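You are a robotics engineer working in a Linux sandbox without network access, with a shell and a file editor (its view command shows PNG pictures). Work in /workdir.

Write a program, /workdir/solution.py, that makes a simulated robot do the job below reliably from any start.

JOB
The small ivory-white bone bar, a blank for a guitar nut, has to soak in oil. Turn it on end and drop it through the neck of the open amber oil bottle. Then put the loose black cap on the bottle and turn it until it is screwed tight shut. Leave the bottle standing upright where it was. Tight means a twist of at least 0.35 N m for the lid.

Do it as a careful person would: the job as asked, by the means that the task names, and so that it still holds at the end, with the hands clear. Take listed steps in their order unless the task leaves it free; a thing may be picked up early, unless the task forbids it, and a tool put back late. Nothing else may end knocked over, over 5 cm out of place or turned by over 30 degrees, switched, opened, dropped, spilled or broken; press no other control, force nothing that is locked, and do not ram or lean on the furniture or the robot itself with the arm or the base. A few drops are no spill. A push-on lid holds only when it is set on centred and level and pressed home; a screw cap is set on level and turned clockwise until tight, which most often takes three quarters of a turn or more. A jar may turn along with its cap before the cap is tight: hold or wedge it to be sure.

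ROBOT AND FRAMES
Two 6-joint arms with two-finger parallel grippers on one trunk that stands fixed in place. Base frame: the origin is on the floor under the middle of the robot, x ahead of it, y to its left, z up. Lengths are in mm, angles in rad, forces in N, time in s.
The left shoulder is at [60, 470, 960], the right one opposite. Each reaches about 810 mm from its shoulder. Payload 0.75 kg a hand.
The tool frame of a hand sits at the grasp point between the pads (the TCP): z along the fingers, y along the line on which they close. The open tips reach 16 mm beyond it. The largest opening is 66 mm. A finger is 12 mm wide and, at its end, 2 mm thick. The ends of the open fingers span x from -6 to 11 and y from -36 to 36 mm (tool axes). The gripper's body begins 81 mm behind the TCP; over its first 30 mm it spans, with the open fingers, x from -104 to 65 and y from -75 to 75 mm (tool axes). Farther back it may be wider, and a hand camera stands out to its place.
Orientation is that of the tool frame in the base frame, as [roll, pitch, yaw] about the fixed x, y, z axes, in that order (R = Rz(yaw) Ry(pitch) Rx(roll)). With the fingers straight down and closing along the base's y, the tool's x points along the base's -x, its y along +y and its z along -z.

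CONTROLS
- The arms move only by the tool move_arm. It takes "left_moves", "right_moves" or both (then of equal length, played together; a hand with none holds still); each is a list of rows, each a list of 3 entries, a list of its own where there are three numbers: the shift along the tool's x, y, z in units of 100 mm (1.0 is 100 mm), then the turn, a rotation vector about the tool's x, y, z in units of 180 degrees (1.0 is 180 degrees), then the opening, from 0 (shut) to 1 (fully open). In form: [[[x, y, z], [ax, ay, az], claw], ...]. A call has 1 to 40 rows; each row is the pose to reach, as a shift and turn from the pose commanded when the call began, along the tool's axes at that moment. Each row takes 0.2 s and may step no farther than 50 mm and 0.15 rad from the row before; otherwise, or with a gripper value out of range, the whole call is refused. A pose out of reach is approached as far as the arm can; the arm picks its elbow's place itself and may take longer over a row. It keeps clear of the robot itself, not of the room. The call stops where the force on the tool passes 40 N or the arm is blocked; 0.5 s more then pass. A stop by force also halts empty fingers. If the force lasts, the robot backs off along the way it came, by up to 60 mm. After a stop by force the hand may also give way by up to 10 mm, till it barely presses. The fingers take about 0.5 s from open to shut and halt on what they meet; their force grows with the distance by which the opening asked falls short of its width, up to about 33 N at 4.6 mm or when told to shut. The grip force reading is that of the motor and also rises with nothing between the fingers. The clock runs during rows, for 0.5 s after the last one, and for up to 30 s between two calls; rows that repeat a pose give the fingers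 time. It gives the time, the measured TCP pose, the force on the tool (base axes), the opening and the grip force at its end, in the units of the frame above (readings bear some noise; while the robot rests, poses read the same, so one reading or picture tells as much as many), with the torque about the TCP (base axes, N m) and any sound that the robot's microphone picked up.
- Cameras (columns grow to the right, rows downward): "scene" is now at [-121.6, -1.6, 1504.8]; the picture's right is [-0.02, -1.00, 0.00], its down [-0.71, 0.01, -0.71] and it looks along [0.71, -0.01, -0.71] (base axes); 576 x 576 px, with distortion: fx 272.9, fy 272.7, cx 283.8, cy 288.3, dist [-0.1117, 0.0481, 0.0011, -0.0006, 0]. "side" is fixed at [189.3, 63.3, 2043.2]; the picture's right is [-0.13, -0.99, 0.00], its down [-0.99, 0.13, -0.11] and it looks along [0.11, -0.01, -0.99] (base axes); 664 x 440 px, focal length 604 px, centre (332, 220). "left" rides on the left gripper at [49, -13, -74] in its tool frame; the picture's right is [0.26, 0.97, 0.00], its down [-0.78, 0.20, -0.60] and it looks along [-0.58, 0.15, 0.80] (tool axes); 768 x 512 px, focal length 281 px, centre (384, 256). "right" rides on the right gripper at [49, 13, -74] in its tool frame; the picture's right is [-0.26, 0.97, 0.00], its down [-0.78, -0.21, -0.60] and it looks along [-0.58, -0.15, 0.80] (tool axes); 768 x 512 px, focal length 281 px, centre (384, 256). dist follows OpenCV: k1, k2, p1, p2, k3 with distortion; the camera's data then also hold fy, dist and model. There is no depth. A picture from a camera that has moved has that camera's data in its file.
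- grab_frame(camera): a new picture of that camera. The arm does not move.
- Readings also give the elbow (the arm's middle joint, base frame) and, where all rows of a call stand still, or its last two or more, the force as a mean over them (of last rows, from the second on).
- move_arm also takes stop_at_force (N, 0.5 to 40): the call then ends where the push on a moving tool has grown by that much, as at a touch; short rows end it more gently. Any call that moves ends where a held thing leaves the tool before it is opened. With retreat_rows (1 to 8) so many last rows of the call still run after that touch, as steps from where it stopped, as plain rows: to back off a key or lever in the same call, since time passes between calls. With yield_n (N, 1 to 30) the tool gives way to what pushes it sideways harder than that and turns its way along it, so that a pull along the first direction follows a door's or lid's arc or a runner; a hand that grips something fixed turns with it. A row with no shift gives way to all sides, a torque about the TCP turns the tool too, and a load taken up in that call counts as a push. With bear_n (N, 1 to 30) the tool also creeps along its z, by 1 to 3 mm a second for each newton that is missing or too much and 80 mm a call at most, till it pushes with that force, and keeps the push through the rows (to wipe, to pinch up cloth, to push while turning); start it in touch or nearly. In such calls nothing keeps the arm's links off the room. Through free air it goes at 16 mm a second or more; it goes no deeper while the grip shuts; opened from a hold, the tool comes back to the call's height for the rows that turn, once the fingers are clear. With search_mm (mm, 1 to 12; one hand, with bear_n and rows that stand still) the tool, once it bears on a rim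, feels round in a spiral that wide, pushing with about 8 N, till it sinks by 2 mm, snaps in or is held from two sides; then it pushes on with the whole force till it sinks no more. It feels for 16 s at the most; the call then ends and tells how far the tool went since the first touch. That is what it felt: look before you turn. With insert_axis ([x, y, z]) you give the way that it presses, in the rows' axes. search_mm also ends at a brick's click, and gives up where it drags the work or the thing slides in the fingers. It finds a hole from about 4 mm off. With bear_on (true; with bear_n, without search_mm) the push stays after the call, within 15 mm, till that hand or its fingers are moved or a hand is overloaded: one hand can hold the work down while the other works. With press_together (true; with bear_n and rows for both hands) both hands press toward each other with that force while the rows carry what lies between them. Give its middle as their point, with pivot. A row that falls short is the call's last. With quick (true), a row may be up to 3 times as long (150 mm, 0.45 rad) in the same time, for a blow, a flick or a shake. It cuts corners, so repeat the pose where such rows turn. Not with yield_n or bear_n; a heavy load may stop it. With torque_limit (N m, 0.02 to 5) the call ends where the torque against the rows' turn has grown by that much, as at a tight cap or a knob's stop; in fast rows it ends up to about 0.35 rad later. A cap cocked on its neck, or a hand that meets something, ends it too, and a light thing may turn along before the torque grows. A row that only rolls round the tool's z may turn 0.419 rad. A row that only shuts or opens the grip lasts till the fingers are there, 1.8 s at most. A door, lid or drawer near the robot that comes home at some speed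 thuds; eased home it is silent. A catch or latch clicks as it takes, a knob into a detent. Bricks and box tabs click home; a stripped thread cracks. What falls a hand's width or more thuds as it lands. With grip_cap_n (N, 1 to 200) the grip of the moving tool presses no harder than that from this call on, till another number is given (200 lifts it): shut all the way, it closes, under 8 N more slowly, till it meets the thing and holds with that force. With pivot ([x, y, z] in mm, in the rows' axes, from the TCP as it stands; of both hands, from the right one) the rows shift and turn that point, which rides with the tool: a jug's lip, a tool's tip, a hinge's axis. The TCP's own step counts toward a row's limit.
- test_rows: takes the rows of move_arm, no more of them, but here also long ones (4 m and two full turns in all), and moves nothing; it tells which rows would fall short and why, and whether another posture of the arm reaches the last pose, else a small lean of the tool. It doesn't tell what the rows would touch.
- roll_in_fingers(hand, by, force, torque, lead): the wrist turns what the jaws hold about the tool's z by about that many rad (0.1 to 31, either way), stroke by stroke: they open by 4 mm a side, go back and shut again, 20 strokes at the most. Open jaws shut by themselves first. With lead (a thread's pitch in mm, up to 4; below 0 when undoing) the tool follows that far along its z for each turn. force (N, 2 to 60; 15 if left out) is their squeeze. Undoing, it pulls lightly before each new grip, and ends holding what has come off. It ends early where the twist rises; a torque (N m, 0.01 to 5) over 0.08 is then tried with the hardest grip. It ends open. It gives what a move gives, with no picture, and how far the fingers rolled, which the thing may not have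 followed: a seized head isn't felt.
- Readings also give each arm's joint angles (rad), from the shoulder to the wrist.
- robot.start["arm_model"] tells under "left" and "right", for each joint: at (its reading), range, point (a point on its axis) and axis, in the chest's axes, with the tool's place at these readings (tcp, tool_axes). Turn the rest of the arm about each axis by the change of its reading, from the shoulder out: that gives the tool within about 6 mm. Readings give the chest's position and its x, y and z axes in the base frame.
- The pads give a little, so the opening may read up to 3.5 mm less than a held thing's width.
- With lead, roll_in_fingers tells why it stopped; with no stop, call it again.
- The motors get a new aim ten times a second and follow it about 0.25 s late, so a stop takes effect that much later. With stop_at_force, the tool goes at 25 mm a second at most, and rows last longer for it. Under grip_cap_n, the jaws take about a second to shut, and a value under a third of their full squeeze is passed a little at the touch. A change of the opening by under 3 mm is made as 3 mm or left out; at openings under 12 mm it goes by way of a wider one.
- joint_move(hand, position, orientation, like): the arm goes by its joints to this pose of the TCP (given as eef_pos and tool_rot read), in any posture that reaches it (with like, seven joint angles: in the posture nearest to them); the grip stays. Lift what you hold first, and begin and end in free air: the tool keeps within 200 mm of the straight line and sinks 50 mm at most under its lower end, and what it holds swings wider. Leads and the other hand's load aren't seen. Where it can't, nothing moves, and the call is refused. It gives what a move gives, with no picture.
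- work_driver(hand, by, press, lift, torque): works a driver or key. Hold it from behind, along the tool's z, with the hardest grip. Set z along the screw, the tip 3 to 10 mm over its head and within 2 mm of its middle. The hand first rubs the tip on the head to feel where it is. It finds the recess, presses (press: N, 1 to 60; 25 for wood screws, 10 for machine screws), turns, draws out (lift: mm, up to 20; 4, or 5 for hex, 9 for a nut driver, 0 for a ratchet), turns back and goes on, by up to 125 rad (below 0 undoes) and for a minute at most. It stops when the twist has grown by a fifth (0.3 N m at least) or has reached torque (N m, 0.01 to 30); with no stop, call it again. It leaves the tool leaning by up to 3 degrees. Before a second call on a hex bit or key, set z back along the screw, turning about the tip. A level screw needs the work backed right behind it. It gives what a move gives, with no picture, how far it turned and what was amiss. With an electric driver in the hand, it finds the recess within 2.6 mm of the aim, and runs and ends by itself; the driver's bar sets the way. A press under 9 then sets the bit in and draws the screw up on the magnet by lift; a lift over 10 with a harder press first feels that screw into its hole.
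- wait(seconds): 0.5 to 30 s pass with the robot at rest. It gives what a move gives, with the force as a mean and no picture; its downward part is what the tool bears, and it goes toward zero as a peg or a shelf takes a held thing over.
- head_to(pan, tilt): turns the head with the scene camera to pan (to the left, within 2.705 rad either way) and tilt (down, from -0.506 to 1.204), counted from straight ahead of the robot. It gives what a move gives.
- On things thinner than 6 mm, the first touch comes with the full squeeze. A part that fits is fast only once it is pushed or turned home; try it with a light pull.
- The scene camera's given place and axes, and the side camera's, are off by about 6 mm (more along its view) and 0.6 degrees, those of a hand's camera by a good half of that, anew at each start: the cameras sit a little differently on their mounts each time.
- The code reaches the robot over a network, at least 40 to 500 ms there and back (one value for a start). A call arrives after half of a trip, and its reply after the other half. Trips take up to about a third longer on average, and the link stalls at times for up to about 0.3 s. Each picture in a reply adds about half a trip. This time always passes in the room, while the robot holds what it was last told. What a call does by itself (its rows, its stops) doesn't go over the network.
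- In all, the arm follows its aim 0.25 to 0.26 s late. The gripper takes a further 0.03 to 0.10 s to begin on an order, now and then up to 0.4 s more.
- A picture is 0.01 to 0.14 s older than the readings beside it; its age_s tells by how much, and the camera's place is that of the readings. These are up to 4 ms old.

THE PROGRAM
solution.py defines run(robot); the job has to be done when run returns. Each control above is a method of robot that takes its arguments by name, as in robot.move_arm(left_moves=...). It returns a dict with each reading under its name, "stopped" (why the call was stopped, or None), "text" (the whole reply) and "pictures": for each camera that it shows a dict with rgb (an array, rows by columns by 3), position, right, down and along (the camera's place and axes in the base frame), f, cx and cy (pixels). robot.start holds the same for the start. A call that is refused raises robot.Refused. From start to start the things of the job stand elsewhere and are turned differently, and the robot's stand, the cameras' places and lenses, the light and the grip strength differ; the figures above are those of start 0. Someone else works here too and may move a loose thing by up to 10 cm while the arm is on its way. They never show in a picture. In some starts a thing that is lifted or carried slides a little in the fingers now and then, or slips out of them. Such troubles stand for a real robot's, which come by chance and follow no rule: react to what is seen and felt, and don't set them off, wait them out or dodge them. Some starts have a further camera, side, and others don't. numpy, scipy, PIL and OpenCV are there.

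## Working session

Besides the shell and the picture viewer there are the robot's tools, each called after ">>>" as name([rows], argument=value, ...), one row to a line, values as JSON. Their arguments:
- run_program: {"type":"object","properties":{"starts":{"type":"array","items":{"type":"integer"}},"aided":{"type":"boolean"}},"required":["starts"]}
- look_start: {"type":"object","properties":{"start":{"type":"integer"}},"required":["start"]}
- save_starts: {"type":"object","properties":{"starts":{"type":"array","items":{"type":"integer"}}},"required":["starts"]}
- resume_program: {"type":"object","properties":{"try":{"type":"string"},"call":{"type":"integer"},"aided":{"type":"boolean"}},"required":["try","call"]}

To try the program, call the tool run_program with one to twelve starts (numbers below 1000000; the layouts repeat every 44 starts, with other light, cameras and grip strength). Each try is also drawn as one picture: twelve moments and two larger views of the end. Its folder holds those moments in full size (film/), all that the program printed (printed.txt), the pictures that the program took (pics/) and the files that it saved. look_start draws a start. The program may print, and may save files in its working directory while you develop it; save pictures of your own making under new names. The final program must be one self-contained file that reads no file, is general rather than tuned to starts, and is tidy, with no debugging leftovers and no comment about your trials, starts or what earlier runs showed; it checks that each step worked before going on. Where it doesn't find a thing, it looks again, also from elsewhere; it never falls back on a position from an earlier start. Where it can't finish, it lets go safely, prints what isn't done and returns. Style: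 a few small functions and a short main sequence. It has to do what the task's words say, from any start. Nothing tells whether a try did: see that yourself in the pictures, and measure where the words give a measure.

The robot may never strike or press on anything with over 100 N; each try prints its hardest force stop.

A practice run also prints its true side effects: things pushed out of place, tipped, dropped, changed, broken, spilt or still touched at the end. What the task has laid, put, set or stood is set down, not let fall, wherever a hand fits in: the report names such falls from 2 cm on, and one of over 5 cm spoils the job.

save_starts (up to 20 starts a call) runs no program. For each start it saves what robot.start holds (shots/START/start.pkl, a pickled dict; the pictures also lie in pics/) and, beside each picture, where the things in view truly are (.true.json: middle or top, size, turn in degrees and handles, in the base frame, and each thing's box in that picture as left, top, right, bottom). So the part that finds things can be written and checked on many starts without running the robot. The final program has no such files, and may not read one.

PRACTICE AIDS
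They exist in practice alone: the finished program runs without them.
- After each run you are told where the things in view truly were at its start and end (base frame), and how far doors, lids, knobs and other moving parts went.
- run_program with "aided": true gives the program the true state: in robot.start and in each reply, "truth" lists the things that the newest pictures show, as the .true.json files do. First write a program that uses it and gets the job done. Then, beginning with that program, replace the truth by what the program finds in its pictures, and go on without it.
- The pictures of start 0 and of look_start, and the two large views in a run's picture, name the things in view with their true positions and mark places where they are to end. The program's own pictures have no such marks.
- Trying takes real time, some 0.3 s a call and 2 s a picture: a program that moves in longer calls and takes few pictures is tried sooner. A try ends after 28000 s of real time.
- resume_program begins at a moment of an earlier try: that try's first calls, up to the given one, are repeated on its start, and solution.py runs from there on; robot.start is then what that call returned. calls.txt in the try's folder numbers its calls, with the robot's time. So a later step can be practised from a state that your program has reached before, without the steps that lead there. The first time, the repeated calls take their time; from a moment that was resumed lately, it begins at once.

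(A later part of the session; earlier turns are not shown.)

```bash
cd /workdir; cat > t1.py <<'E'
import pickle, json, glob, numpy as np
from PIL import Image, ImageDraw
for i in range(60):
    th={}
    for f in glob.glob(f'shots/{i}/pics/*.true.json'):
        for t in json.load(open(f))['things']: th[t['name']]=t
    s=pickle.load(open(f'shots/{i}/start.pkl','rb'))
    print(i,list(s['pictures']), s['left_eef_pos'],s['left_tool_rot'],s['right_eef_pos'],s['right_tool_rot'],s['head pan, tilt'],th['bone nut blank']['centre'],th['fretboard oil bottle']['centre'])
    if 'lid' in th: print('    ',th['lid'])
for cam in ['scene','side']:
  for k in range(3):
    ims=[]
    for i in range(k*16,k*16+16):
        s=pickle.load(open(f'shots/{i}/start.pkl','rb'))
        if cam not in s['pictures']: continue
        im=Image.fromarray(s['pictures'][cam]['rgb'])
        if cam=='scene': im=im.crop((90,190,490,440))
        else: im=im.resize((498,330))
        ImageDraw.Draw(im).text((3,3),str(i),fill=(255,255,0))
        ims.append(im)
    w,h=ims[0].size
    M=Image.new('RGB',(w*4,h*4))
    for j,im in enumerate(ims): M.paste(im,((j%4)*w,(j//4)*h))
    M.save(f'pics/m_{cam}{k}.png')
E
python3 t1.py
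```

```text
0 ['scene', 'right', 'left', 'side'] [300.2, 469.9, 1158.1] [3.14, -0.007, -3.14] [300.4, -469.7, 1158.5] [3.14, -0.005, 3.138] [-0.017, 0.787] [461.0, 176.0, 904.0] [305.0, 75.0, 964.0]
1 ['scene', 'right', 'left', 'side'] [300.5, 470.3, 1157.8] [-3.14, -0.007, -3.141] [300.7, -469.8, 1158.2] [3.14, -0.009, 3.14] [-0.035, 0.801] [386.0, 63.0, 904.0] [473.0, 5.0, 964.0]
2 ['scene', 'right', 'left', 'side'] [300.3, 469.7, 1158.4] [3.14, -0.005, -3.14] [300.3, -470.4, 1158.0] [-3.14, -0.007, -3.14] [0.099, 0.597] [331.0, 130.0, 904.0] [495.0, 11.0, 964.0]
3 ['scene', 'right', 'left', 'side'] [300.1, 470.5, 1158.1] [-3.14, -0.009, 3.14] [300.5, -470.1, 1158.4] [-3.14, -0.005, -3.138] [0.026, 0.663] [419.0, 168.0, 904.0] [456.0, 73.0, 964.0]
4 ['scene', 'right', 'left', 'side'] [300.3, 470.2, 1158.6] [-3.14, -0.007, 3.14] [300.6, -470.5, 1157.9] [-3.14, -0.009, -3.142] [-0.133, 0.698] [652.0, 117.0, 904.0] [461.0, 90.0, 964.0]
5 ['scene', 'right', 'left', 'side'] [300.2, 469.6, 1158.4] [3.14, -0.005, -3.141] [300.6, -470.3, 1158.2] [-3.14, -0.005, -3.14] [0.014, 0.752] [550.0, 148.0, 904.0] [484.0, 33.0, 964.0]
6 ['scene', 'right', 'left', 'side'] [300.1, 470.0, 1158.3] [3.14, -0.005, 3.138] [300.4, -469.6, 1158.2] [3.14, -0.007, 3.14] [-0.052, 1.004] [375.0, 2.0, 904.0] [308.0, 41.0, 964.0]
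7 ['scene', 'right', 'left', 'side'] [300.2, 470.0, 1158.0] [3.14, -0.007, -3.14] [300.3, -469.8, 1158.5] [3.139, -0.007, 3.14] [0.059, 0.634] [555.0, 92.0, 904.0] [394.0, -5.0, 964.0]
8 ['scene', 'right', 'left', 'side'] [300.2, 469.8, 1158.0] [3.14, -0.007, -3.141] [300.3, -469.6, 1158.1] [3.14, -0.007, 3.138] [-0.127, 0.829] [301.0, -27.0, 904.0] [413.0, 139.0, 964.0]
9 ['scene', 'right', 'left', 'side'] [300.2, 469.9, 1157.9] [-3.142, -0.005, -3.138] [300.8, -470.2, 1158.1] [-3.14, -0.007, -3.14] [-0.066, 0.878] [458.0, 213.0, 904.0] [297.0, -45.0, 964.0]
10 ['scene', 'right', 'left', 'side'] [300.5, 470.0, 1158.0] [3.14, -0.007, 3.138] [300.8, -469.7, 1158.4] [3.142, -0.005, 3.138] [0.101, 0.574] [587.0, 156.0, 904.0] [580.0, -119.0, 964.0]
11 ['scene', 'right', 'left', 'side'] [300.4, 470.3, 1158.4] [-3.141, -0.006, 3.141] [300.4, -469.9, 1158.5] [3.14, -0.005, 3.138] [0.12, 0.813] [302.0, 86.0, 904.0] [506.0, 101.0, 964.0]
12 ['scene', 'right', 'left', 'side'] [245.6, 154.4, 1214.3] [-3.136, 0.005, 3.14] [300.5, -469.8, 1158.5] [3.14, -0.005, 3.138] [-0.086, 0.881] [523.0, 75.0, 904.0] [567.0, 154.0, 964.0]
     {'name': 'lid', 'centre': [460.0, -70.0, 908.0], 'size': [28.0, 28.0, 16.0], 'yaw': -90.0, 'tilt': 0, 'foot_top_z': [900.0, 916.0]}
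13 ['scene', 'right', 'left', 'side'] [278.2, 219.5, 1215.9] [3.136, -0.005, 3.14] [300.5, -470.1, 1158.6] [3.141, -0.003, 3.138] [-0.094, 0.709] [563.0, 198.0, 904.0] [615.0, 119.0, 964.0]
     {'name': 'lid', 'centre': [460.0, -20.0, 908.0], 'size': [28.0, 28.0, 16.0], 'yaw': -90.0, 'tilt': 0, 'foot_top_z': [900.0, 916.0]}
14 ['scene', 'right', 'left', 'side'] [300.2, 469.9, 1157.9] [3.14, -0.007, -3.14] [300.6, -469.4, 1158.6] [3.14, -0.005, -3.138] [0.175, 0.757] [424.0, 163.0, 904.0] [485.0, 22.0, 964.0]
15 ['scene', 'right', 'left', 'side'] [276.2, 222.6, 1215.2] [3.133, -0.007, -3.141] [300.5, -470.0, 1158.5] [3.14, -0.006, 3.138] [0.272, 0.709] [363.0, 142.0, 904.0] [642.0, 188.0, 964.0]
     {'name': 'lid', 'centre': [460.0, -20.0, 908.0], 'size': [28.0, 28.0, 16.0], 'yaw': -90.0, 'tilt': 0, 'foot_top_z': [900.0, 916.0], 'box': [164, 165, 192, 188]}
16 ['scene', 'right', 'left', 'side'] [300.4, 469.8, 1158.2] [3.14, -0.007, -3.142] [300.9, -469.9, 1158.1] [3.14, -0.007, -3.14] [0.045, 0.78] [482.0, 61.0, 904.0] [420.0, 52.0, 964.0]
17 ['scene', 'right', 'left', 'side'] [300.7, 470.2, 1157.8] [-3.14, -0.009, -3.141] [300.3, -470.7, 1158.1] [-3.14, -0.007, -3.14] [0.225, 0.613] [528.0, -48.0, 904.0] [628.0, 132.0, 964.0]
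18 ['scene', 'right', 'left', 'side'] [300.8, 470.4, 1157.9] [3.141, -0.007, 3.14] [286.7, -208.6, 1215.1] [-3.135, -0.007, -3.14] [-0.18, 0.815] [337.0, 78.0, 904.0] [542.0, -112.0, 964.0]
     {'name': 'lid', 'centre': [460.0, -170.0, 908.0], 'size': [28.0, 28.0, 16.0], 'yaw': -90.0, 'tilt': 0, 'foot_top_z': [900.0, 916.0]}
19 ['scene', 'right', 'left', 'side'] [300.4, 470.2, 1158.0] [3.142, -0.007, 3.139] [300.4, -470.2, 1158.6] [-3.14, -0.005, -3.138] [0.229, 0.862] [388.0, 227.0, 904.0] [518.0, 33.0, 964.0]
20 ['scene', 'right', 'left', 'side'] [300.4, 469.9, 1157.9] [3.14, -0.009, 3.138] [303.0, -289.4, 1215.9] [-3.136, -0.005, 3.142] [-0.222, 0.709] [596.0, -218.0, 904.0] [382.0, -132.0, 964.0]
     {'name': 'lid', 'centre': [540.0, -80.0, 908.0], 'size': [28.0, 28.0, 16.0], 'yaw': 90.0, 'tilt': 0, 'foot_top_z': [900.0, 916.0]}
21 ['scene', 'right', 'left', 'side'] [300.4, 470.1, 1157.9] [-3.14, -0.007, 3.14] [300.6, -470.5, 1157.9] [-3.14, -0.007, 3.138] [0.206, 0.75] [371.0, 44.0, 904.0] [519.0, 7.0, 964.0]
22 ['scene', 'right', 'left', 'side'] [300.4, 470.0, 1157.9] [3.14, -0.007, -3.14] [300.2, -469.7, 1158.6] [3.138, -0.007, 3.138] [-0.18, 0.813] [430.0, 121.0, 904.0] [372.0, -5.0, 964.0]
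23 ['scene', 'right', 'left', 'side'] [300.1, 469.9, 1158.2] [3.14, -0.005, -3.14] [300.5, -470.2, 1158.0] [-3.14, -0.007, 3.14] [-0.082, 0.714] [561.0, 105.0, 904.0] [540.0, 28.0, 964.0]
24 ['scene', 'right', 'left', 'side'] [286.1, 209.9, 1215.3] [3.133, -0.005, 3.141] [300.5, -469.5, 1158.5] [3.14, -0.005, -3.14] [0.473, 0.559] [398.0, 127.0, 904.0] [610.0, 127.0, 964.0]
     {'name': 'lid', 'centre': [460.0, 80.0, 908.0], 'size': [28.0, 28.0, 16.0], 'yaw': -90.0, 'tilt': 0, 'foot_top_z': [900.0, 916.0]}
25 ['scene', 'right', 'left', 'side'] [300.4, 470.4, 1157.6] [3.14, -0.009, 3.141] [300.8, -469.8, 1158.1] [3.14, -0.007, -3.142] [-0.138, 0.885] [417.0, 115.0, 904.0] [499.0, -65.0, 964.0]
26 ['scene', 'right', 'left', 'side'] [300.2, 470.1, 1157.9] [3.14, -0.007, 3.138] [300.5, -470.5, 1157.8] [-3.14, -0.009, -3.14] [-0.056, 0.761] [300.0, -31.0, 904.0] [490.0, -25.0, 964.0]
27 ['scene', 'right', 'left', 'side'] [300.1, 469.6, 1158.4] [3.14, -0.003, -3.14] [300.5, -470.7, 1158.5] [-3.14, -0.005, 3.142] [0.068, 0.728] [641.0, 193.0, 904.0] [518.0, 82.0, 964.0]
28 ['scene', 'right', 'left', 'side'] [299.9, 470.4, 1158.1] [3.142, -0.005, 3.14] [278.1, -312.9, 1216.8] [-3.14, -0.003, -3.14] [-0.206, 0.927] [413.0, -260.0, 904.0] [342.0, -188.0, 964.0]
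29 ['scene', 'right', 'left', 'side'] [300.3, 470.5, 1158.5] [-3.141, -0.007, -3.141] [300.6, -470.2, 1158.4] [-3.14, -0.005, 3.14] [-0.063, 0.644] [504.0, 44.0, 904.0] [573.0, 64.0, 964.0]
30 ['scene', 'right', 'left', 'side'] [300.2, 470.0, 1158.3] [3.141, -0.005, -3.14] [300.6, -469.8, 1158.5] [3.14, -0.005, 3.14] [0.162, 0.958] [317.0, 197.0, 904.0] [302.0, 78.0, 964.0]
31 ['scene', 'right', 'left', 'side'] [300.2, 470.1, 1158.2] [3.14, -0.005, -3.14] [300.3, -470.1, 1157.9] [3.142, -0.007, -3.141] [-0.065, 0.66] [445.0, 125.0, 904.0] [359.0, -17.0, 964.0]
32 ['scene', 'right', 'left', 'side'] [282.8, 214.8, 1215.6] [3.135, -0.005, 3.142] [300.7, -470.5, 1158.0] [-3.14, -0.006, 3.14] [0.079, 0.564] [442.0, 121.0, 904.0] [525.0, 143.0, 964.0]
33 ['scene', 'right', 'left', 'side'] [300.6, 469.6, 1158.0] [3.141, -0.009, -3.141] [300.4, -469.9, 1158.3] [3.14, -0.007, 3.138] [0.079, 0.86] [426.0, 157.0, 904.0] [400.0, -102.0, 964.0]
34 ['scene', 'right', 'left', 'side'] [300.3, 470.2, 1158.5] [-3.141, -0.007, 3.14] [300.8, -469.7, 1158.2] [3.14, -0.007, -3.138] [0.028, 0.819] [316.0, 197.0, 904.0] [486.0, 96.0, 964.0]
35 ['scene', 'right', 'left', 'side'] [300.4, 469.9, 1157.9] [-3.141, -0.007, -3.14] [293.5, -298.6, 1216.2] [-3.137, -0.005, 3.141] [-0.147, 0.864] [294.0, 74.0, 904.0] [348.0, -167.0, 964.0]
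     {'name': 'lid', 'centre': [460.0, -170.0, 908.0], 'size': [28.0, 28.0, 16.0], 'yaw': -90.0, 'tilt': 0, 'foot_top_z': [900.0, 916.0]}
36 ['scene', 'right', 'left', 'side'] [300.1, 470.3, 1157.9] [3.142, -0.007, 3.14] [300.4, -469.9, 1157.9] [3.14, -0.009, 3.14] [0.218, 0.665] [536.0, 132.0, 904.0] [402.0, 79.0, 964.0]
37 ['scene', 'right', 'left', 'side'] [295.2, 196.4, 1215.0] [3.134, -0.005, 3.14] [300.9, -469.9, 1157.8] [3.14, -0.007, 3.138] [0.3, 0.576] [376.0, 258.0, 904.0] [619.0, 154.0, 964.0]
     {'name': 'lid', 'centre': [460.0, -20.0, 908.0], 'size': [28.0, 28.0, 16.0], 'yaw': -90.0, 'tilt': 0, 'foot_top_z': [900.0, 916.0], 'box': [209, 172, 234, 194]}
38 ['scene', 'right', 'left', 'side'] [278.1, 220.2, 1216.1] [3.134, -0.005, -3.142] [300.8, -470.4, 1158.2] [-3.14, -0.005, -3.14] [0.059, 0.726] [372.0, 177.0, 904.0] [396.0, 99.0, 964.0]
39 ['scene', 'right', 'left', 'side'] [300.6, 470.5, 1158.3] [3.141, -0.004, 3.14] [300.4, -470.2, 1158.5] [3.142, -0.005, 3.138] [-0.12, 0.639] [607.0, 115.0, 904.0] [434.0, 58.0, 964.0]
40 ['scene', 'right', 'left', 'side'] [300.1, 470.3, 1157.6] [3.14, -0.009, 3.14] [284.7, -211.3, 1215.7] [-3.135, -0.005, -3.14] [-0.375, 0.935] [397.0, -167.0, 904.0] [345.0, -57.0, 964.0]
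     {'name': 'lid', 'centre': [540.0, -80.0, 908.0], 'size': [28.0, 28.0, 16.0], 'yaw': 90.0, 'tilt': 0, 'foot_top_z': [900.0, 916.0]}
41 ['scene', 'right', 'left', 'side'] [300.5, 470.3, 1158.5] [-3.142, -0.002, 3.138] [300.1, -470.5, 1158.8] [-3.14, -0.004, 3.137] [0.237, 0.623] [558.0, 71.0, 904.0] [555.0, 131.0, 964.0]
42 ['scene', 'right', 'left', 'side'] [300.3, 470.3, 1158.5] [3.14, -0.005, -3.14] [300.8, -470.3, 1158.3] [-3.14, -0.005, 3.142] [-0.129, 0.503] [623.0, 150.0, 904.0] [535.0, 131.0, 964.0]
43 ['scene', 'right', 'left', 'side'] [300.5, 470.3, 1158.0] [3.14, -0.007, -3.142] [300.1, -470.0, 1158.1] [-3.142, -0.007, 3.138] [-0.099, 0.799] [356.0, 83.0, 904.0] [294.0, 8.0, 964.0]
44 ['scene', 'right', 'left', 'side'] [244.6, 156.6, 1214.3] [3.136, -0.003, -3.141] [300.3, -469.9, 1158.7] [3.14, -0.005, 3.138] [0.012, 0.824] [461.0, 176.0, 904.0] [305.0, 75.0, 964.0]
     {'name': 'lid', 'centre': [460.0, -70.0, 908.0], 'size': [28.0, 28.0, 16.0], 'yaw': -90.0, 'tilt': 0, 'foot_top_z': [900.0, 916.0]}
45 ['scene', 'right', 'left', 'side'] [300.5, 470.5, 1157.9] [-3.14, -0.007, -3.142] [300.8, -469.8, 1158.2] [-3.141, -0.007, 3.14] [0.051, 0.876] [386.0, 63.0, 904.0] [473.0, 5.0, 964.0]
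46 ['scene', 'right', 'left', 'side'] [300.2, 470.1, 1158.6] [3.14, -0.004, -3.14] [300.5, -470.2, 1158.1] [-3.14, -0.007, -3.14] [-0.209, 0.768] [331.0, 130.0, 904.0] [495.0, 11.0, 964.0]
47 ['scene', 'right', 'left', 'side'] [299.8, 470.4, 1157.9] [-3.141, -0.007, 3.14] [300.3, -469.9, 1158.4] [-3.14, -0.005, -3.138] [0.202, 0.707] [419.0, 168.0, 904.0] [456.0, 73.0, 964.0]
48 ['scene', 'right', 'left', 'side'] [244.0, 156.0, 1214.7] [3.138, -0.003, 3.14] [300.5, -470.3, 1158.2] [-3.14, -0.007, 3.141] [-0.033, 0.702] [652.0, 117.0, 904.0] [461.0, 90.0, 964.0]
49 ['scene', 'right', 'left', 'side'] [300.4, 469.6, 1158.4] [3.14, -0.005, -3.142] [300.7, -470.3, 1157.8] [-3.14, -0.007, -3.14] [0.044, 0.913] [550.0, 148.0, 904.0] [484.0, 33.0, 964.0]
50 ['scene', 'right', 'left', 'side'] [300.3, 470.2, 1158.1] [3.14, -0.005, 3.138] [300.4, -469.6, 1157.7] [3.14, -0.007, 3.14] [0.206, 0.799] [375.0, 2.0, 904.0] [308.0, 41.0, 964.0]
51 ['scene', 'right', 'left', 'side'] [300.0, 470.0, 1158.0] [3.14, -0.007, -3.14] [300.1, -469.7, 1158.7] [3.14, -0.007, 3.14] [0.045, 0.604] [555.0, 92.0, 904.0] [394.0, -5.0, 964.0]
52 ['scene', 'right', 'left', 'side'] [290.2, 204.2, 1215.6] [3.135, -0.005, -3.142] [300.5, -470.0, 1158.3] [-3.142, -0.007, 3.138] [-0.028, 0.665] [301.0, -27.0, 904.0] [413.0, 139.0, 964.0]
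53 ['scene', 'right', 'left', 'side'] [300.3, 470.0, 1157.7] [-3.141, -0.007, -3.138] [300.6, -470.3, 1158.1] [-3.14, -0.009, -3.14] [0.052, 0.756] [458.0, 213.0, 904.0] [297.0, -45.0, 964.0]
54 ['scene', 'right', 'left', 'side'] [300.6, 470.1, 1158.2] [3.139, -0.007, 3.138] [300.8, -470.0, 1158.4] [3.142, -0.005, 3.138] [0.019, 0.696] [587.0, 156.0, 904.0] [580.0, -119.0, 964.0]
55 ['scene', 'right', 'left', 'side'] [300.4, 470.4, 1158.2] [-3.141, -0.005, 3.142] [300.5, -469.9, 1158.2] [3.142, -0.007, 3.138] [0.054, 0.812] [302.0, 86.0, 904.0] [506.0, 101.0, 964.0]
56 ['scene', 'right', 'left', 'side'] [300.3, 469.5, 1158.0] [3.14, -0.007, -3.14] [300.4, -469.7, 1158.3] [3.14, -0.005, 3.138] [0.241, 0.632] [523.0, 75.0, 904.0] [567.0, 154.0, 964.0]
57 ['scene', 'right', 'left', 'side'] [275.3, 223.3, 1216.1] [3.136, -0.005, 3.14] [300.7, -470.2, 1158.8] [-3.142, -0.003, 3.138] [0.195, 0.461] [563.0, 198.0, 904.0] [615.0, 119.0, 964.0]
     {'name': 'lid', 'centre': [460.0, -20.0, 908.0], 'size': [28.0, 28.0, 16.0], 'yaw': -90.0, 'tilt': 0, 'foot_top_z': [900.0, 916.0]}
58 ['scene', 'right', 'left', 'side'] [300.3, 470.2, 1158.0] [3.14, -0.007, -3.14] [300.5, -469.6, 1158.7] [3.14, -0.006, -3.138] [-0.162, 0.819] [424.0, 163.0, 904.0] [485.0, 22.0, 964.0]
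59 ['scene', 'right', 'left', 'side'] [277.4, 221.0, 1215.0] [3.133, -0.007, -3.142] [300.6, -469.9, 1158.5] [3.14, -0.005, 3.138] [0.279, 0.82] [363.0, 142.0, 904.0] [642.0, 188.0, 964.0]
     {'name': 'lid', 'centre': [460.0, -20.0, 908.0], 'size': [28.0, 28.0, 16.0], 'yaw': -90.0, 'tilt': 0, 'foot_top_z': [900.0, 916.0], 'box': [172, 161, 199, 183]}
```

View /workdir/pics/m_scene0.png

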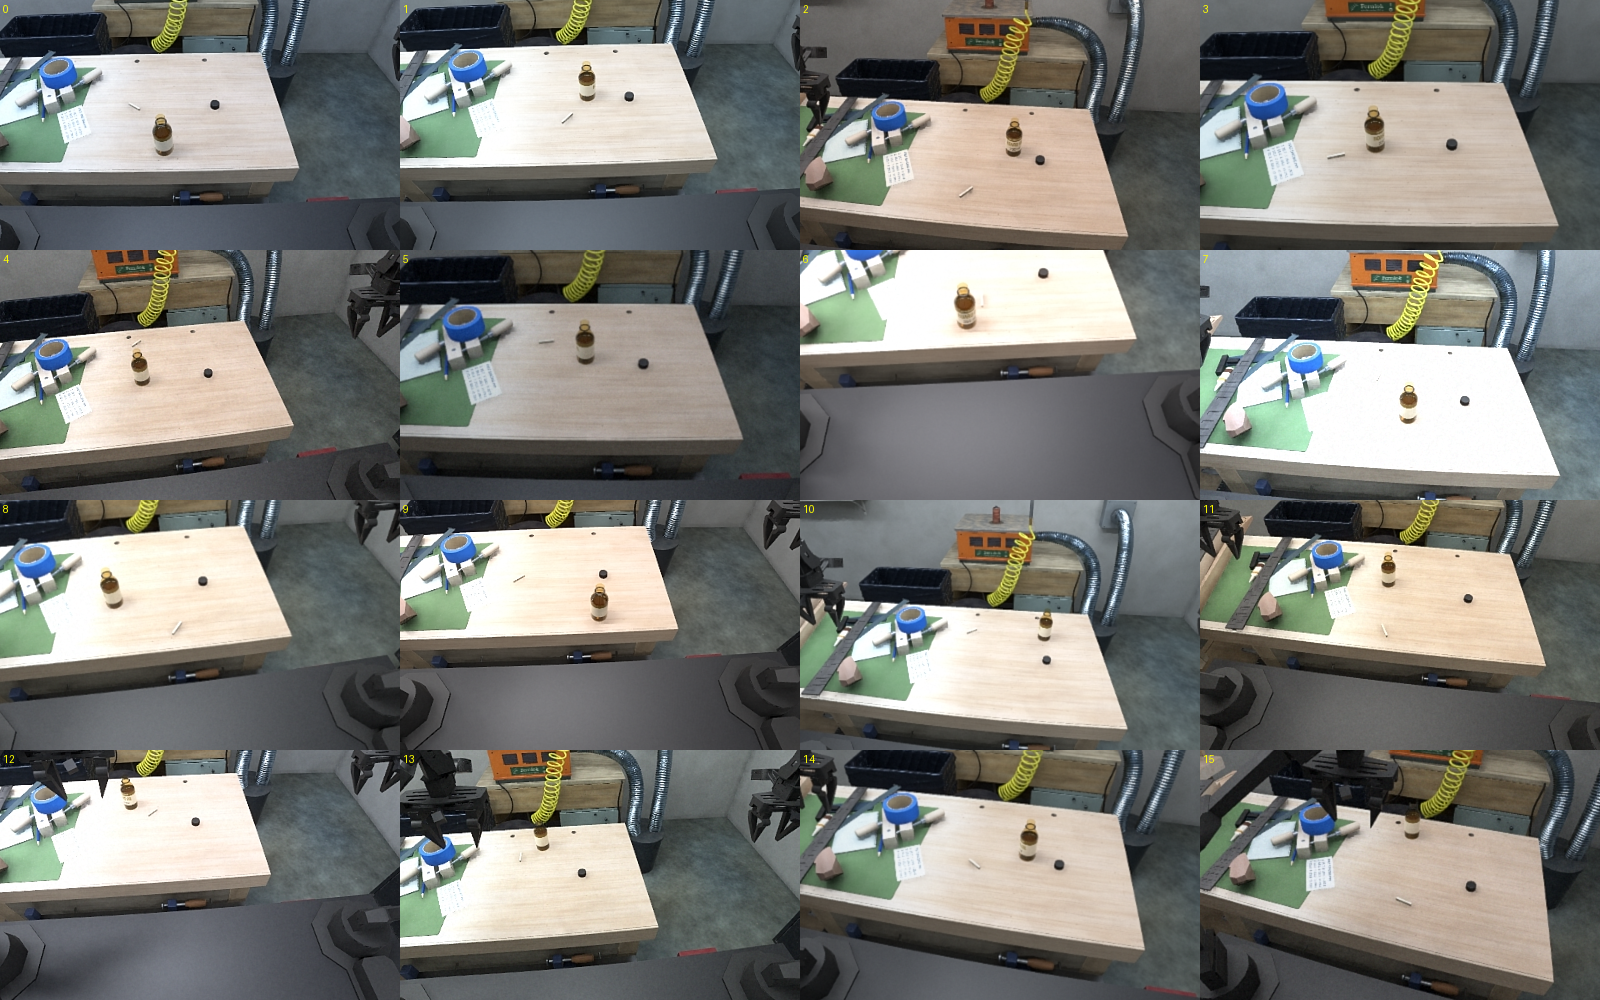

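View /workdir/pics/m_side0.png

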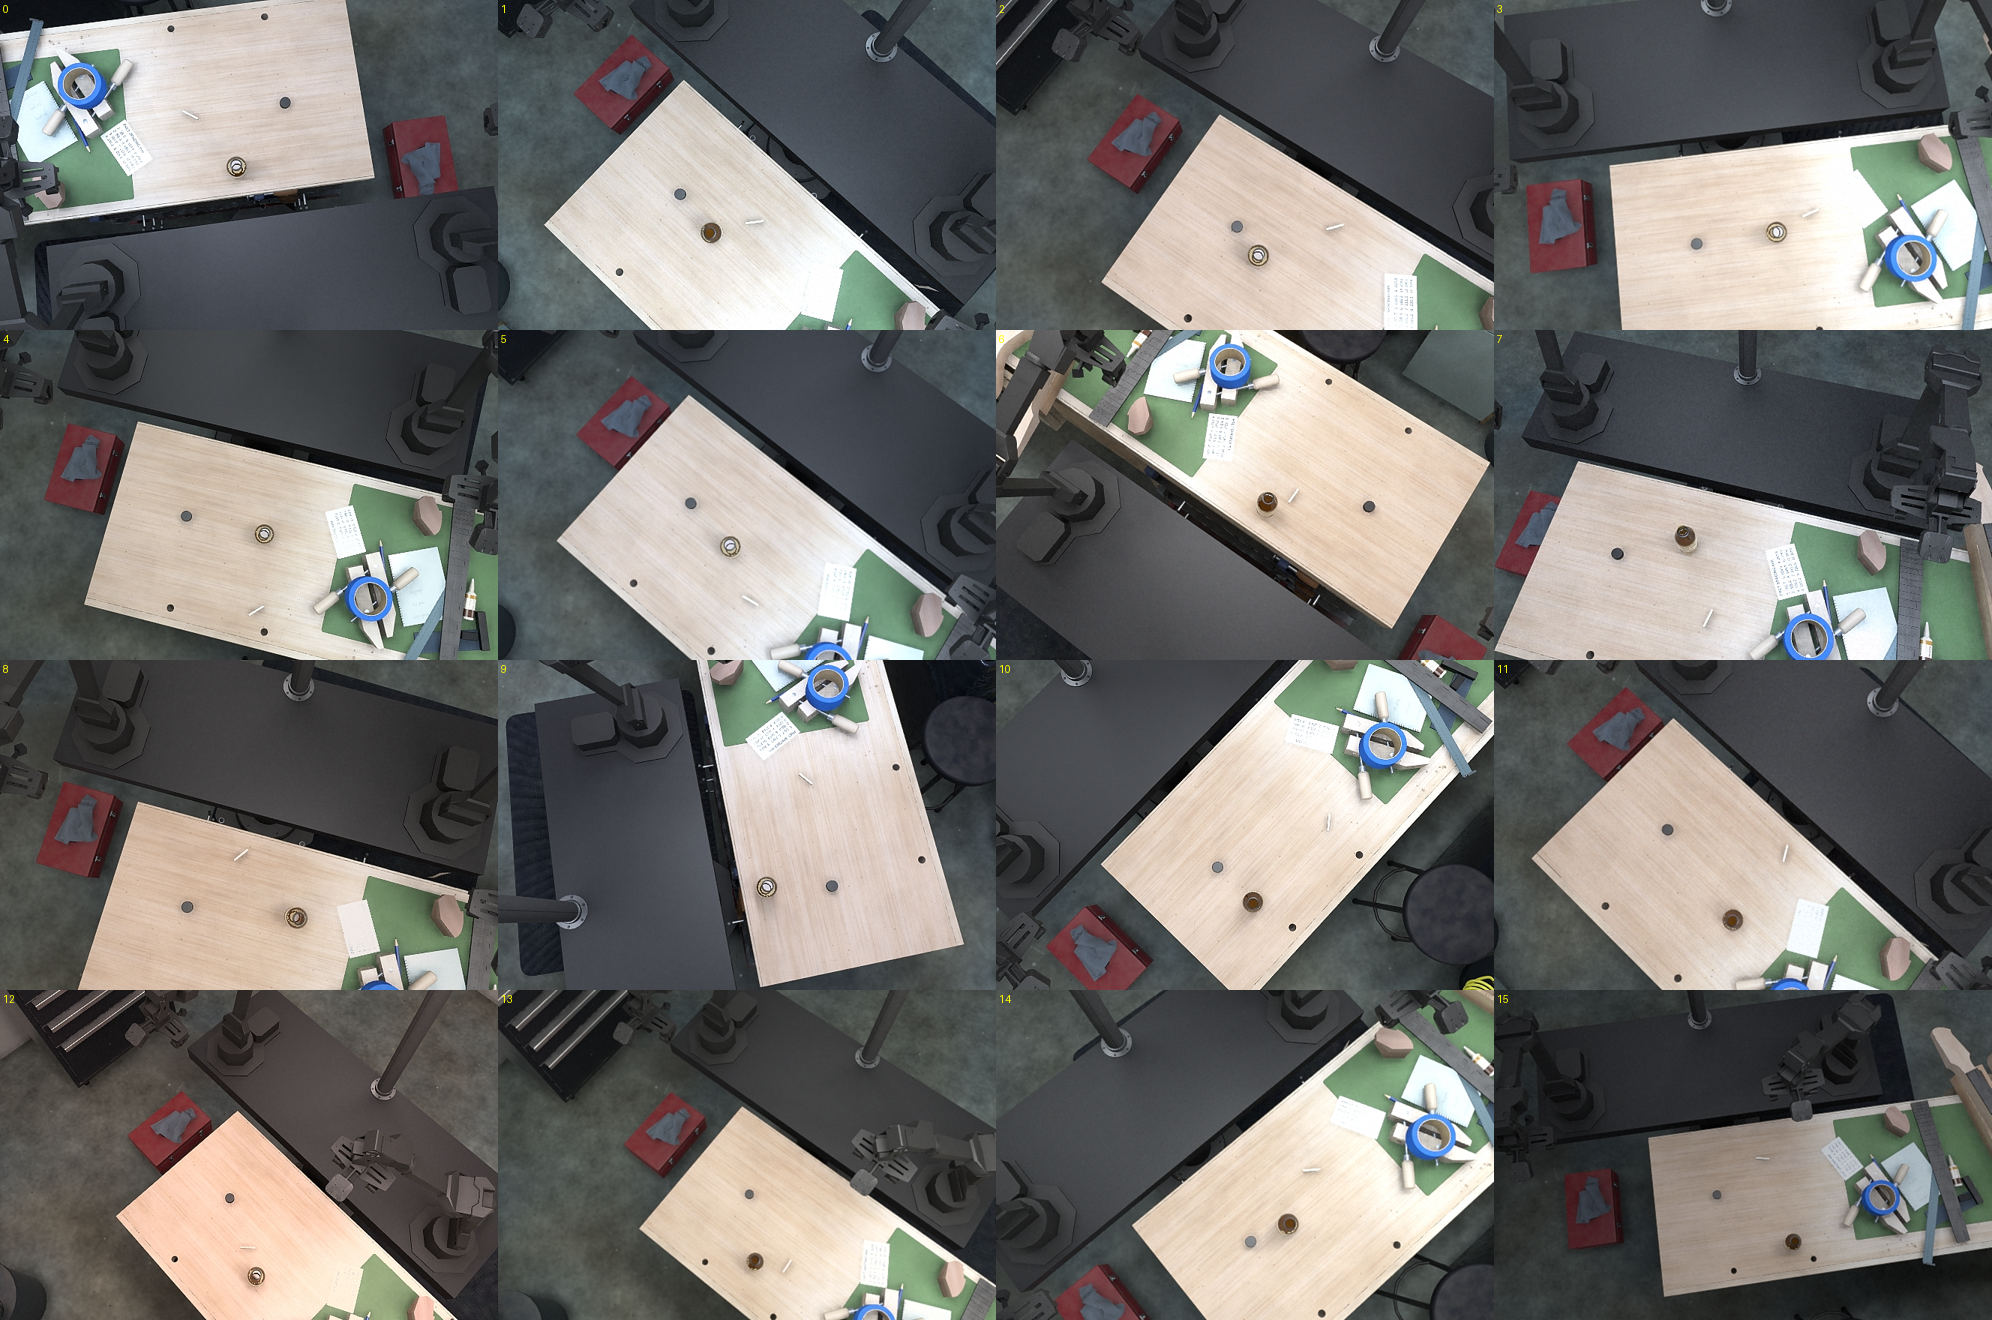

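View /workdir/pics/m_side1.png

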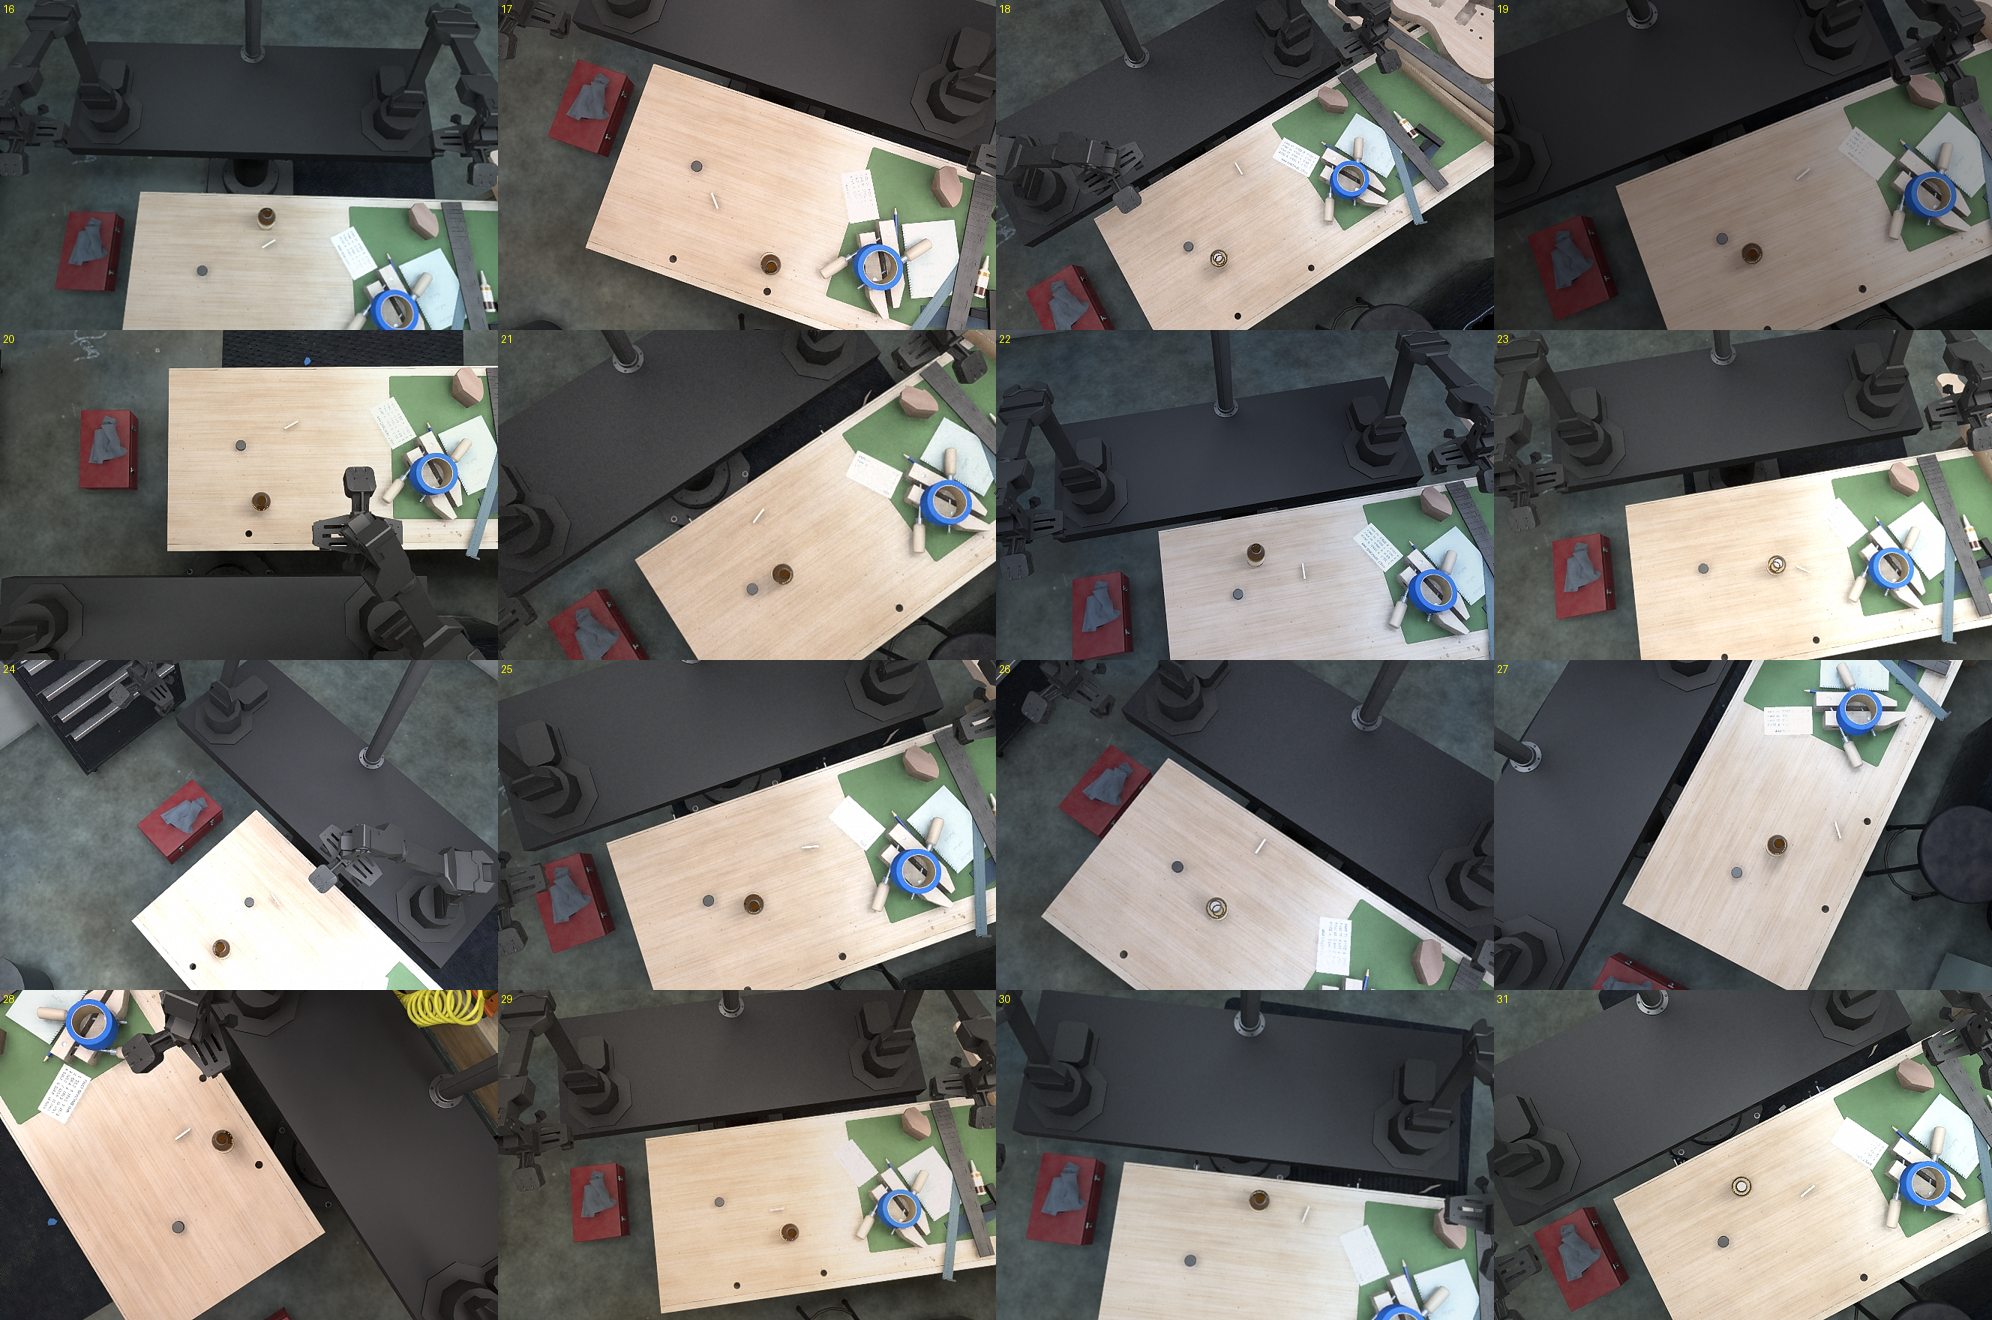

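```bash
cd /workdir; cat > t2.py <<'E'
import pickle, json, glob, numpy as np, itertools
from scipy.optimize import least_squares
from scipy.spatial.transform import Rotation as Ro
np.set_printoptions(precision=1,suppress=True)
def corners(t):
    c=np.array(t['centre']); s=np.array(t['size'])/2
    R=Ro.from_euler('z',t['yaw'],degrees=True).as_matrix()
    return np.array([c+R@(s*np.array(k)) for k in itertools.product([-1,1],repeat=3)])
for i in range(60):
  s=pickle.load(open(f'shots/{i}/start.pkl','rb'))
  for cam in ['left','right']:
    p=s['pictures'][cam]
    th=[t for t in json.load(open(f'shots/{i}/pics/000_{cam}.true.json'))['things'] if 'size' in t and 'box' in t and t['tilt']==0 and max(t['size'])<210 and 'clamp' not in t['name'] and min(t['box'])>0 and t['box'][2]<767 and t['box'][3]<511]
    if len(th)<4: continue
    R0=np.array([p['right'],p['down'],p['along']]).T
    def res(x):
        R=Ro.from_rotvec(x[:3]).as_matrix()@R0; o=p['position']+x[3:6]
        out=[]
        for t in th:
            q=(corners(t)-o)@R; u=q[:,:2]/q[:,2:]*p['f']+[p['cx'],p['cy']]
            out+=list(np.r_[u.min(0),u.max(0)]-t['box'])
        return np.array(out)
    r=least_squares(res,np.zeros(6),loss='soft_l1',x_scale=[.01]*3+[3]*3)
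    Re=Ro.from_rotvec(r.x[:3]).as_matrix()
    tcp=np.array(s[cam+'_eef_pos']); dt=p['position']+r.x[3:]+Re@(tcp-p['position'])-tcp
    print(i,cam,len(th),p['f'],'rot',np.degrees(r.x[:3]),'cam',r.x[3:],'tcp',dt,'rms',np.median(abs(r.fun)).round(2), np.array(s[cam+'_eef_pos']))
E
python3 t2.py
```

```text
0 left 8 280.8 rot [ 1.6 -0.9  1.1] cam [ 1.5 -5.3  2. ] tcp [ 2.5 -2.2  3.2] rms 1.51 [ 300.2  469.9 1158.1]
1 left 7 280.8 rot [-1.6  2.3  4.5] cam [ 6.6 -9.4 12.6] tcp [ 2.5 -8.  10.3] rms 2.07 [ 300.5  470.3 1157.8]
2 left 7 280.8 rot [1.6 1.2 1.3] cam [-0.2 -2.4  4.2] tcp [-2.   0.7  3.6] rms 1.76 [ 300.3  469.7 1158.4]
3 left 8 280.8 rot [-1.6  4.   1.3] cam [  9.  -10.6  14.2] tcp [  3.3 -11.8  10.7] rms 1.88 [ 300.1  470.5 1158.1]
4 left 7 280.8 rot [-1.7  3.5  2.3] cam [ 11.2 -13.4  14.5] tcp [  6.  -13.8  11.4] rms 2.96 [ 300.3  470.2 1158.6]
5 left 7 280.8 rot [6.3 3.6 2.3] cam [ 16.7 -27.5  18.6] tcp [ 11.1 -17.3  17.8] rms 4.58 [ 300.2  469.6 1158.4]
6 left 8 280.8 rot [0.8 2.1 1.7] cam [ -1.3 -21.   17.3] tcp [ -4.4 -18.7  15.9] rms 2.36 [ 300.1  470.  1158.3]
7 left 8 280.8 rot [6.8 0.  0.9] cam [ -4.7 -22.9   6.3] tcp [ -5.  -13.3   8.4] rms 4.07 [ 300.2  470.  1158. ]
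8 left 7 280.8 rot [7.4 2.9 0.4] cam [ 16.4 -27.6  15.1] tcp [ 12.5 -17.5  15.1] rms 3.26 [ 300.2  469.8 1158. ]
9 left 7 280.8 rot [0.3 0.2 0.7] cam [ 3.6 -7.2  9.7] tcp [ 3.1 -6.1  9.6] rms 2.38 [ 300.2  469.9 1157.9]
10 left 7 280.8 rot [2.6 2.8 2.4] cam [ 10.6 -20.7  19. ] tcp [  6.2 -15.3  17.5] rms 3.94 [ 300.5  470.  1158. ]
11 left 8 280.8 rot [ 0.7  1.3 -2.4] cam [-1.  -9.3  2.5] tcp [ -2.2 -10.4   1.5] rms 2.12 [ 300.4  470.3 1158.4]
13 left 4 280.8 rot [ 1.2 -3.8 -2.4] cam [-35.1  -2.8 -19.4] tcp [-29.7  -3.4 -15.7] rms 2.49 [ 278.2  219.5 1215.9]
14 left 7 280.8 rot [ 1.5  3.1 -2.2] cam [ 14.2 -15.7  19.7] tcp [ 10.5 -15.5  17.4] rms 2.13 [ 300.2  469.9 1157.9]
15 left 5 280.8 rot [ 1.2 -5.8  1.7] cam [-22.   -8.  -15.1] tcp [-15.2  -5.   -9.6] rms 2.04 [ 276.2  222.6 1215.2]
16 left 6 280.8 rot [5.9 1.2 4.1] cam [ -6.3 -38.4  12.8] tcp [ -9.2 -27.3  13.8] rms 2.02 [ 300.4  469.8 1158.2]
17 left 8 280.8 rot [-4.9  1.3 -1.9] cam [ 2.7 24.3 18.6] tcp [ 1.3 16.2 16.8] rms 2.41 [ 300.7  470.2 1157.8]
18 left 7 280.8 rot [2.1 3.3 2.1] cam [  6.3 -30.1  23.7] tcp [  1.4 -25.7  21.7] rms 2.81 [ 300.8  470.4 1157.9]
19 left 8 280.8 rot [-6.1 -6.4 -0.8] cam [-38.   14.6 -11.6] tcp [-29.7   6.   -6.6] rms 4.59 [ 300.4  470.2 1158. ]
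21 left 6 280.8 rot [1.7 2.1 5.4] cam [ -0.9 -17.6   3.9] tcp [ -5.1 -11.1   2.7] rms 2.52 [ 300.4  470.1 1157.9]
22 left 8 280.8 rot [ 2.3 -0.   2.6] cam [ 0.8 -4.8  1.9] tcp [0.1 0.4 2.5] rms 1.41 [ 300.4  470.  1157.9]
23 left 8 280.8 rot [ 7.5 -3.   1.2] cam [-17.1 -28.3  -5.4] tcp [-13.6 -17.8  -0.3] rms 3.51 [ 300.1  469.9 1158.2]
25 left 9 280.8 rot [1.1 0.8 0.8] cam [ -1.1 -13.1  11.8] tcp [ -2.4 -11.   11.3] rms 1.65 [ 300.4  470.4 1157.6]
26 left 7 280.8 rot [3.8 4.3 7.3] cam [ 19.8 -40.3  17.1] tcp [ 11.7 -29.7  14.9] rms 1.84 [ 300.2  470.1 1157.9]
27 left 5 280.8 rot [ 9.6 -2.3  6.2] cam [ -3.3 -62.9  -7.4] tcp [ -2.6 -45.5  -1.9] rms 2.1 [ 300.1  469.6 1158.4]
29 left 7 280.8 rot [ 2.   3.  -0.9] cam [ 12.9 -21.5  18.9] tcp [  9.1 -19.5  16.9] rms 3.54 [ 300.3  470.5 1158.5]
30 left 7 280.8 rot [1.2 0.1 0.6] cam [-9.9 -8.4  1.3] tcp [-10.1  -6.3   1.5] rms 0.89 [ 300.2  470.  1158.3]
31 left 8 280.8 rot [ 1.2  2.6 -1.4] cam [10.6 -9.1 16.7] tcp [ 7.5 -8.7 14.9] rms 2.23 [ 300.2  470.1 1158.2]
32 left 4 280.8 rot [  1.9 -17.1  -4.7] cam [-119.5   -1.9  -77.1] tcp [-98.5  -4.5 -59.2] rms 2.71 [ 282.8  214.8 1215.6]
33 left 7 280.8 rot [3.1 1.2 3.2] cam [  4.8 -21.9   7.5] tcp [  2.2 -15.1   7.4] rms 2.38 [ 300.6  469.6 1158. ]
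34 left 8 280.8 rot [-1.3  1.4  1.7] cam [ 4.8 -2.8 -6.4] tcp [ 2.6 -3.2 -7.8] rms 1.04 [ 300.3  470.2 1158.5]
35 left 7 280.8 rot [3.2 4.7 0.7] cam [  8.2 -28.3  23.2] tcp [  1.7 -23.5  20.3] rms 3.45 [ 300.4  469.9 1157.9]
36 left 7 280.8 rot [ 0.3  2.2 -0.2] cam [ 12.  -13.8   8.7] tcp [  9.2 -13.5   7.1] rms 3.03 [ 300.1  470.3 1157.9]
37 left 4 280.8 rot [-0.4 -4.8  1.7] cam [-39.2 -23.7 -10.4] tcp [-33.4 -22.7  -6.2] rms 0.97 [ 295.2  196.4 1215. ]
38 left 6 280.8 rot [-6.3  1.1 -2. ] cam [ 5.4 71.9 45.3] tcp [ 4.3 61.9 43.5] rms 2.43 [ 278.1  220.2 1216.1]
39 left 7 280.8 rot [-2.1  4.   0.1] cam [  9.9 -14.1  22.7] tcp [  4.6 -16.8  19.1] rms 2.67 [ 300.6  470.5 1158.3]
41 left 7 280.8 rot [-8.9 -0.3 -1.4] cam [-16.1  54.4  14.7] tcp [-15.5  41.6  13.9] rms 4.25 [ 300.5  470.3 1158.5]
42 left 6 280.8 rot [3.5 3.4 1.7] cam [  7.8 -27.2  16.2] tcp [  2.8 -21.3  14.4] rms 2.98 [ 300.3  470.3 1158.5]
43 left 8 280.8 rot [1.1 0.3 1.2] cam [  0.1 -21.2   5.5] tcp [ -0.6 -18.8   5.5] rms 2.48 [ 300.5  470.3 1158. ]
45 left 7 280.8 rot [-1.4  2.6  4. ] cam [  6.4 -11.9  14.9] tcp [  2.1 -10.5  12.5] rms 1.99 [ 300.5  470.5 1157.9]
46 left 7 280.8 rot [2.1 1.5 2. ] cam [ 3.8 -0.8  5.4] tcp [1.2 3.6 4.7] rms 1.45 [ 300.2  470.1 1158.6]
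47 left 8 280.8 rot [-1.5  4.   1.2] cam [ 12.4 -11.4  10.6] tcp [  6.7 -12.4   7.1] rms 2.26 [ 299.8  470.4 1157.9]
48 left 5 280.8 rot [0.3 5.6 2.1] cam [26.  -8.5 21. ] tcp [17.9 -6.6 16.7] rms 3.84 [ 244.   156.  1214.7]
49 left 7 280.8 rot [6.3 4.1 2.3] cam [ 16.5 -29.   19.3] tcp [ 10.5 -18.9  18. ] rms 4.13 [ 300.4  469.6 1158.4]
50 left 8 280.8 rot [1.9 1.1 2.5] cam [  2.6 -29.5   1.7] tcp [  0.5 -25.    1.2] rms 3.04 [ 300.3  470.2 1158.1]
51 left 8 280.8 rot [6.9 0.6 0.7] cam [  0.5 -18.6   4.8] tcp [-0.5 -9.1  6.4] rms 3.28 [ 300.  470. 1158.]
52 left 6 280.8 rot [ 4.1 -4.2 -0.8] cam [-13.3 -21.8  -8.1] tcp [ -7.7 -17.4  -3.2] rms 3.73 [ 290.2  204.2 1215.6]
53 left 8 280.8 rot [-0.3 -1.3 -0.5] cam [-2.3 -3.2  2.5] tcp [-0.5 -4.   3.5] rms 2.09 [ 300.3  470.  1157.7]
54 left 7 280.8 rot [1.5 2.  1.7] cam [ 14.  -15.7  13. ] tcp [ 11.  -12.4  11.7] rms 3.91 [ 300.6  470.1 1158.2]
55 left 8 280.8 rot [ 0.8  1.  -2.1] cam [-1.6 -5.6  5.3] tcp [-2.4 -6.3  4.7] rms 2.98 [ 300.4  470.4 1158.2]
56 left 7 280.8 rot [1.7 3.  2.4] cam [0.7 1.4 8.3] tcp [-3.9  5.5  6.4] rms 1.87 [ 300.3  469.5 1158. ]
57 left 4 280.8 rot [ 1.2 -3.4 -2.6] cam [-31.    4.5 -29.1] tcp [-26.    3.7 -25.8] rms 2.17 [ 275.3  223.3 1216.1]
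58 left 7 280.8 rot [ 1.7  2.9 -1.6] cam [ 14.  -14.5  20.6] tcp [ 10.6 -13.6  18.7] rms 1.95 [ 300.3  470.2 1158. ]
59 left 5 280.8 rot [ 0.9 -6.3  1.6] cam [-22.3 -10.9 -12.4] tcp [-14.8  -8.3  -6.5] rms 1.8 [ 277.4  221.  1215. ]
```

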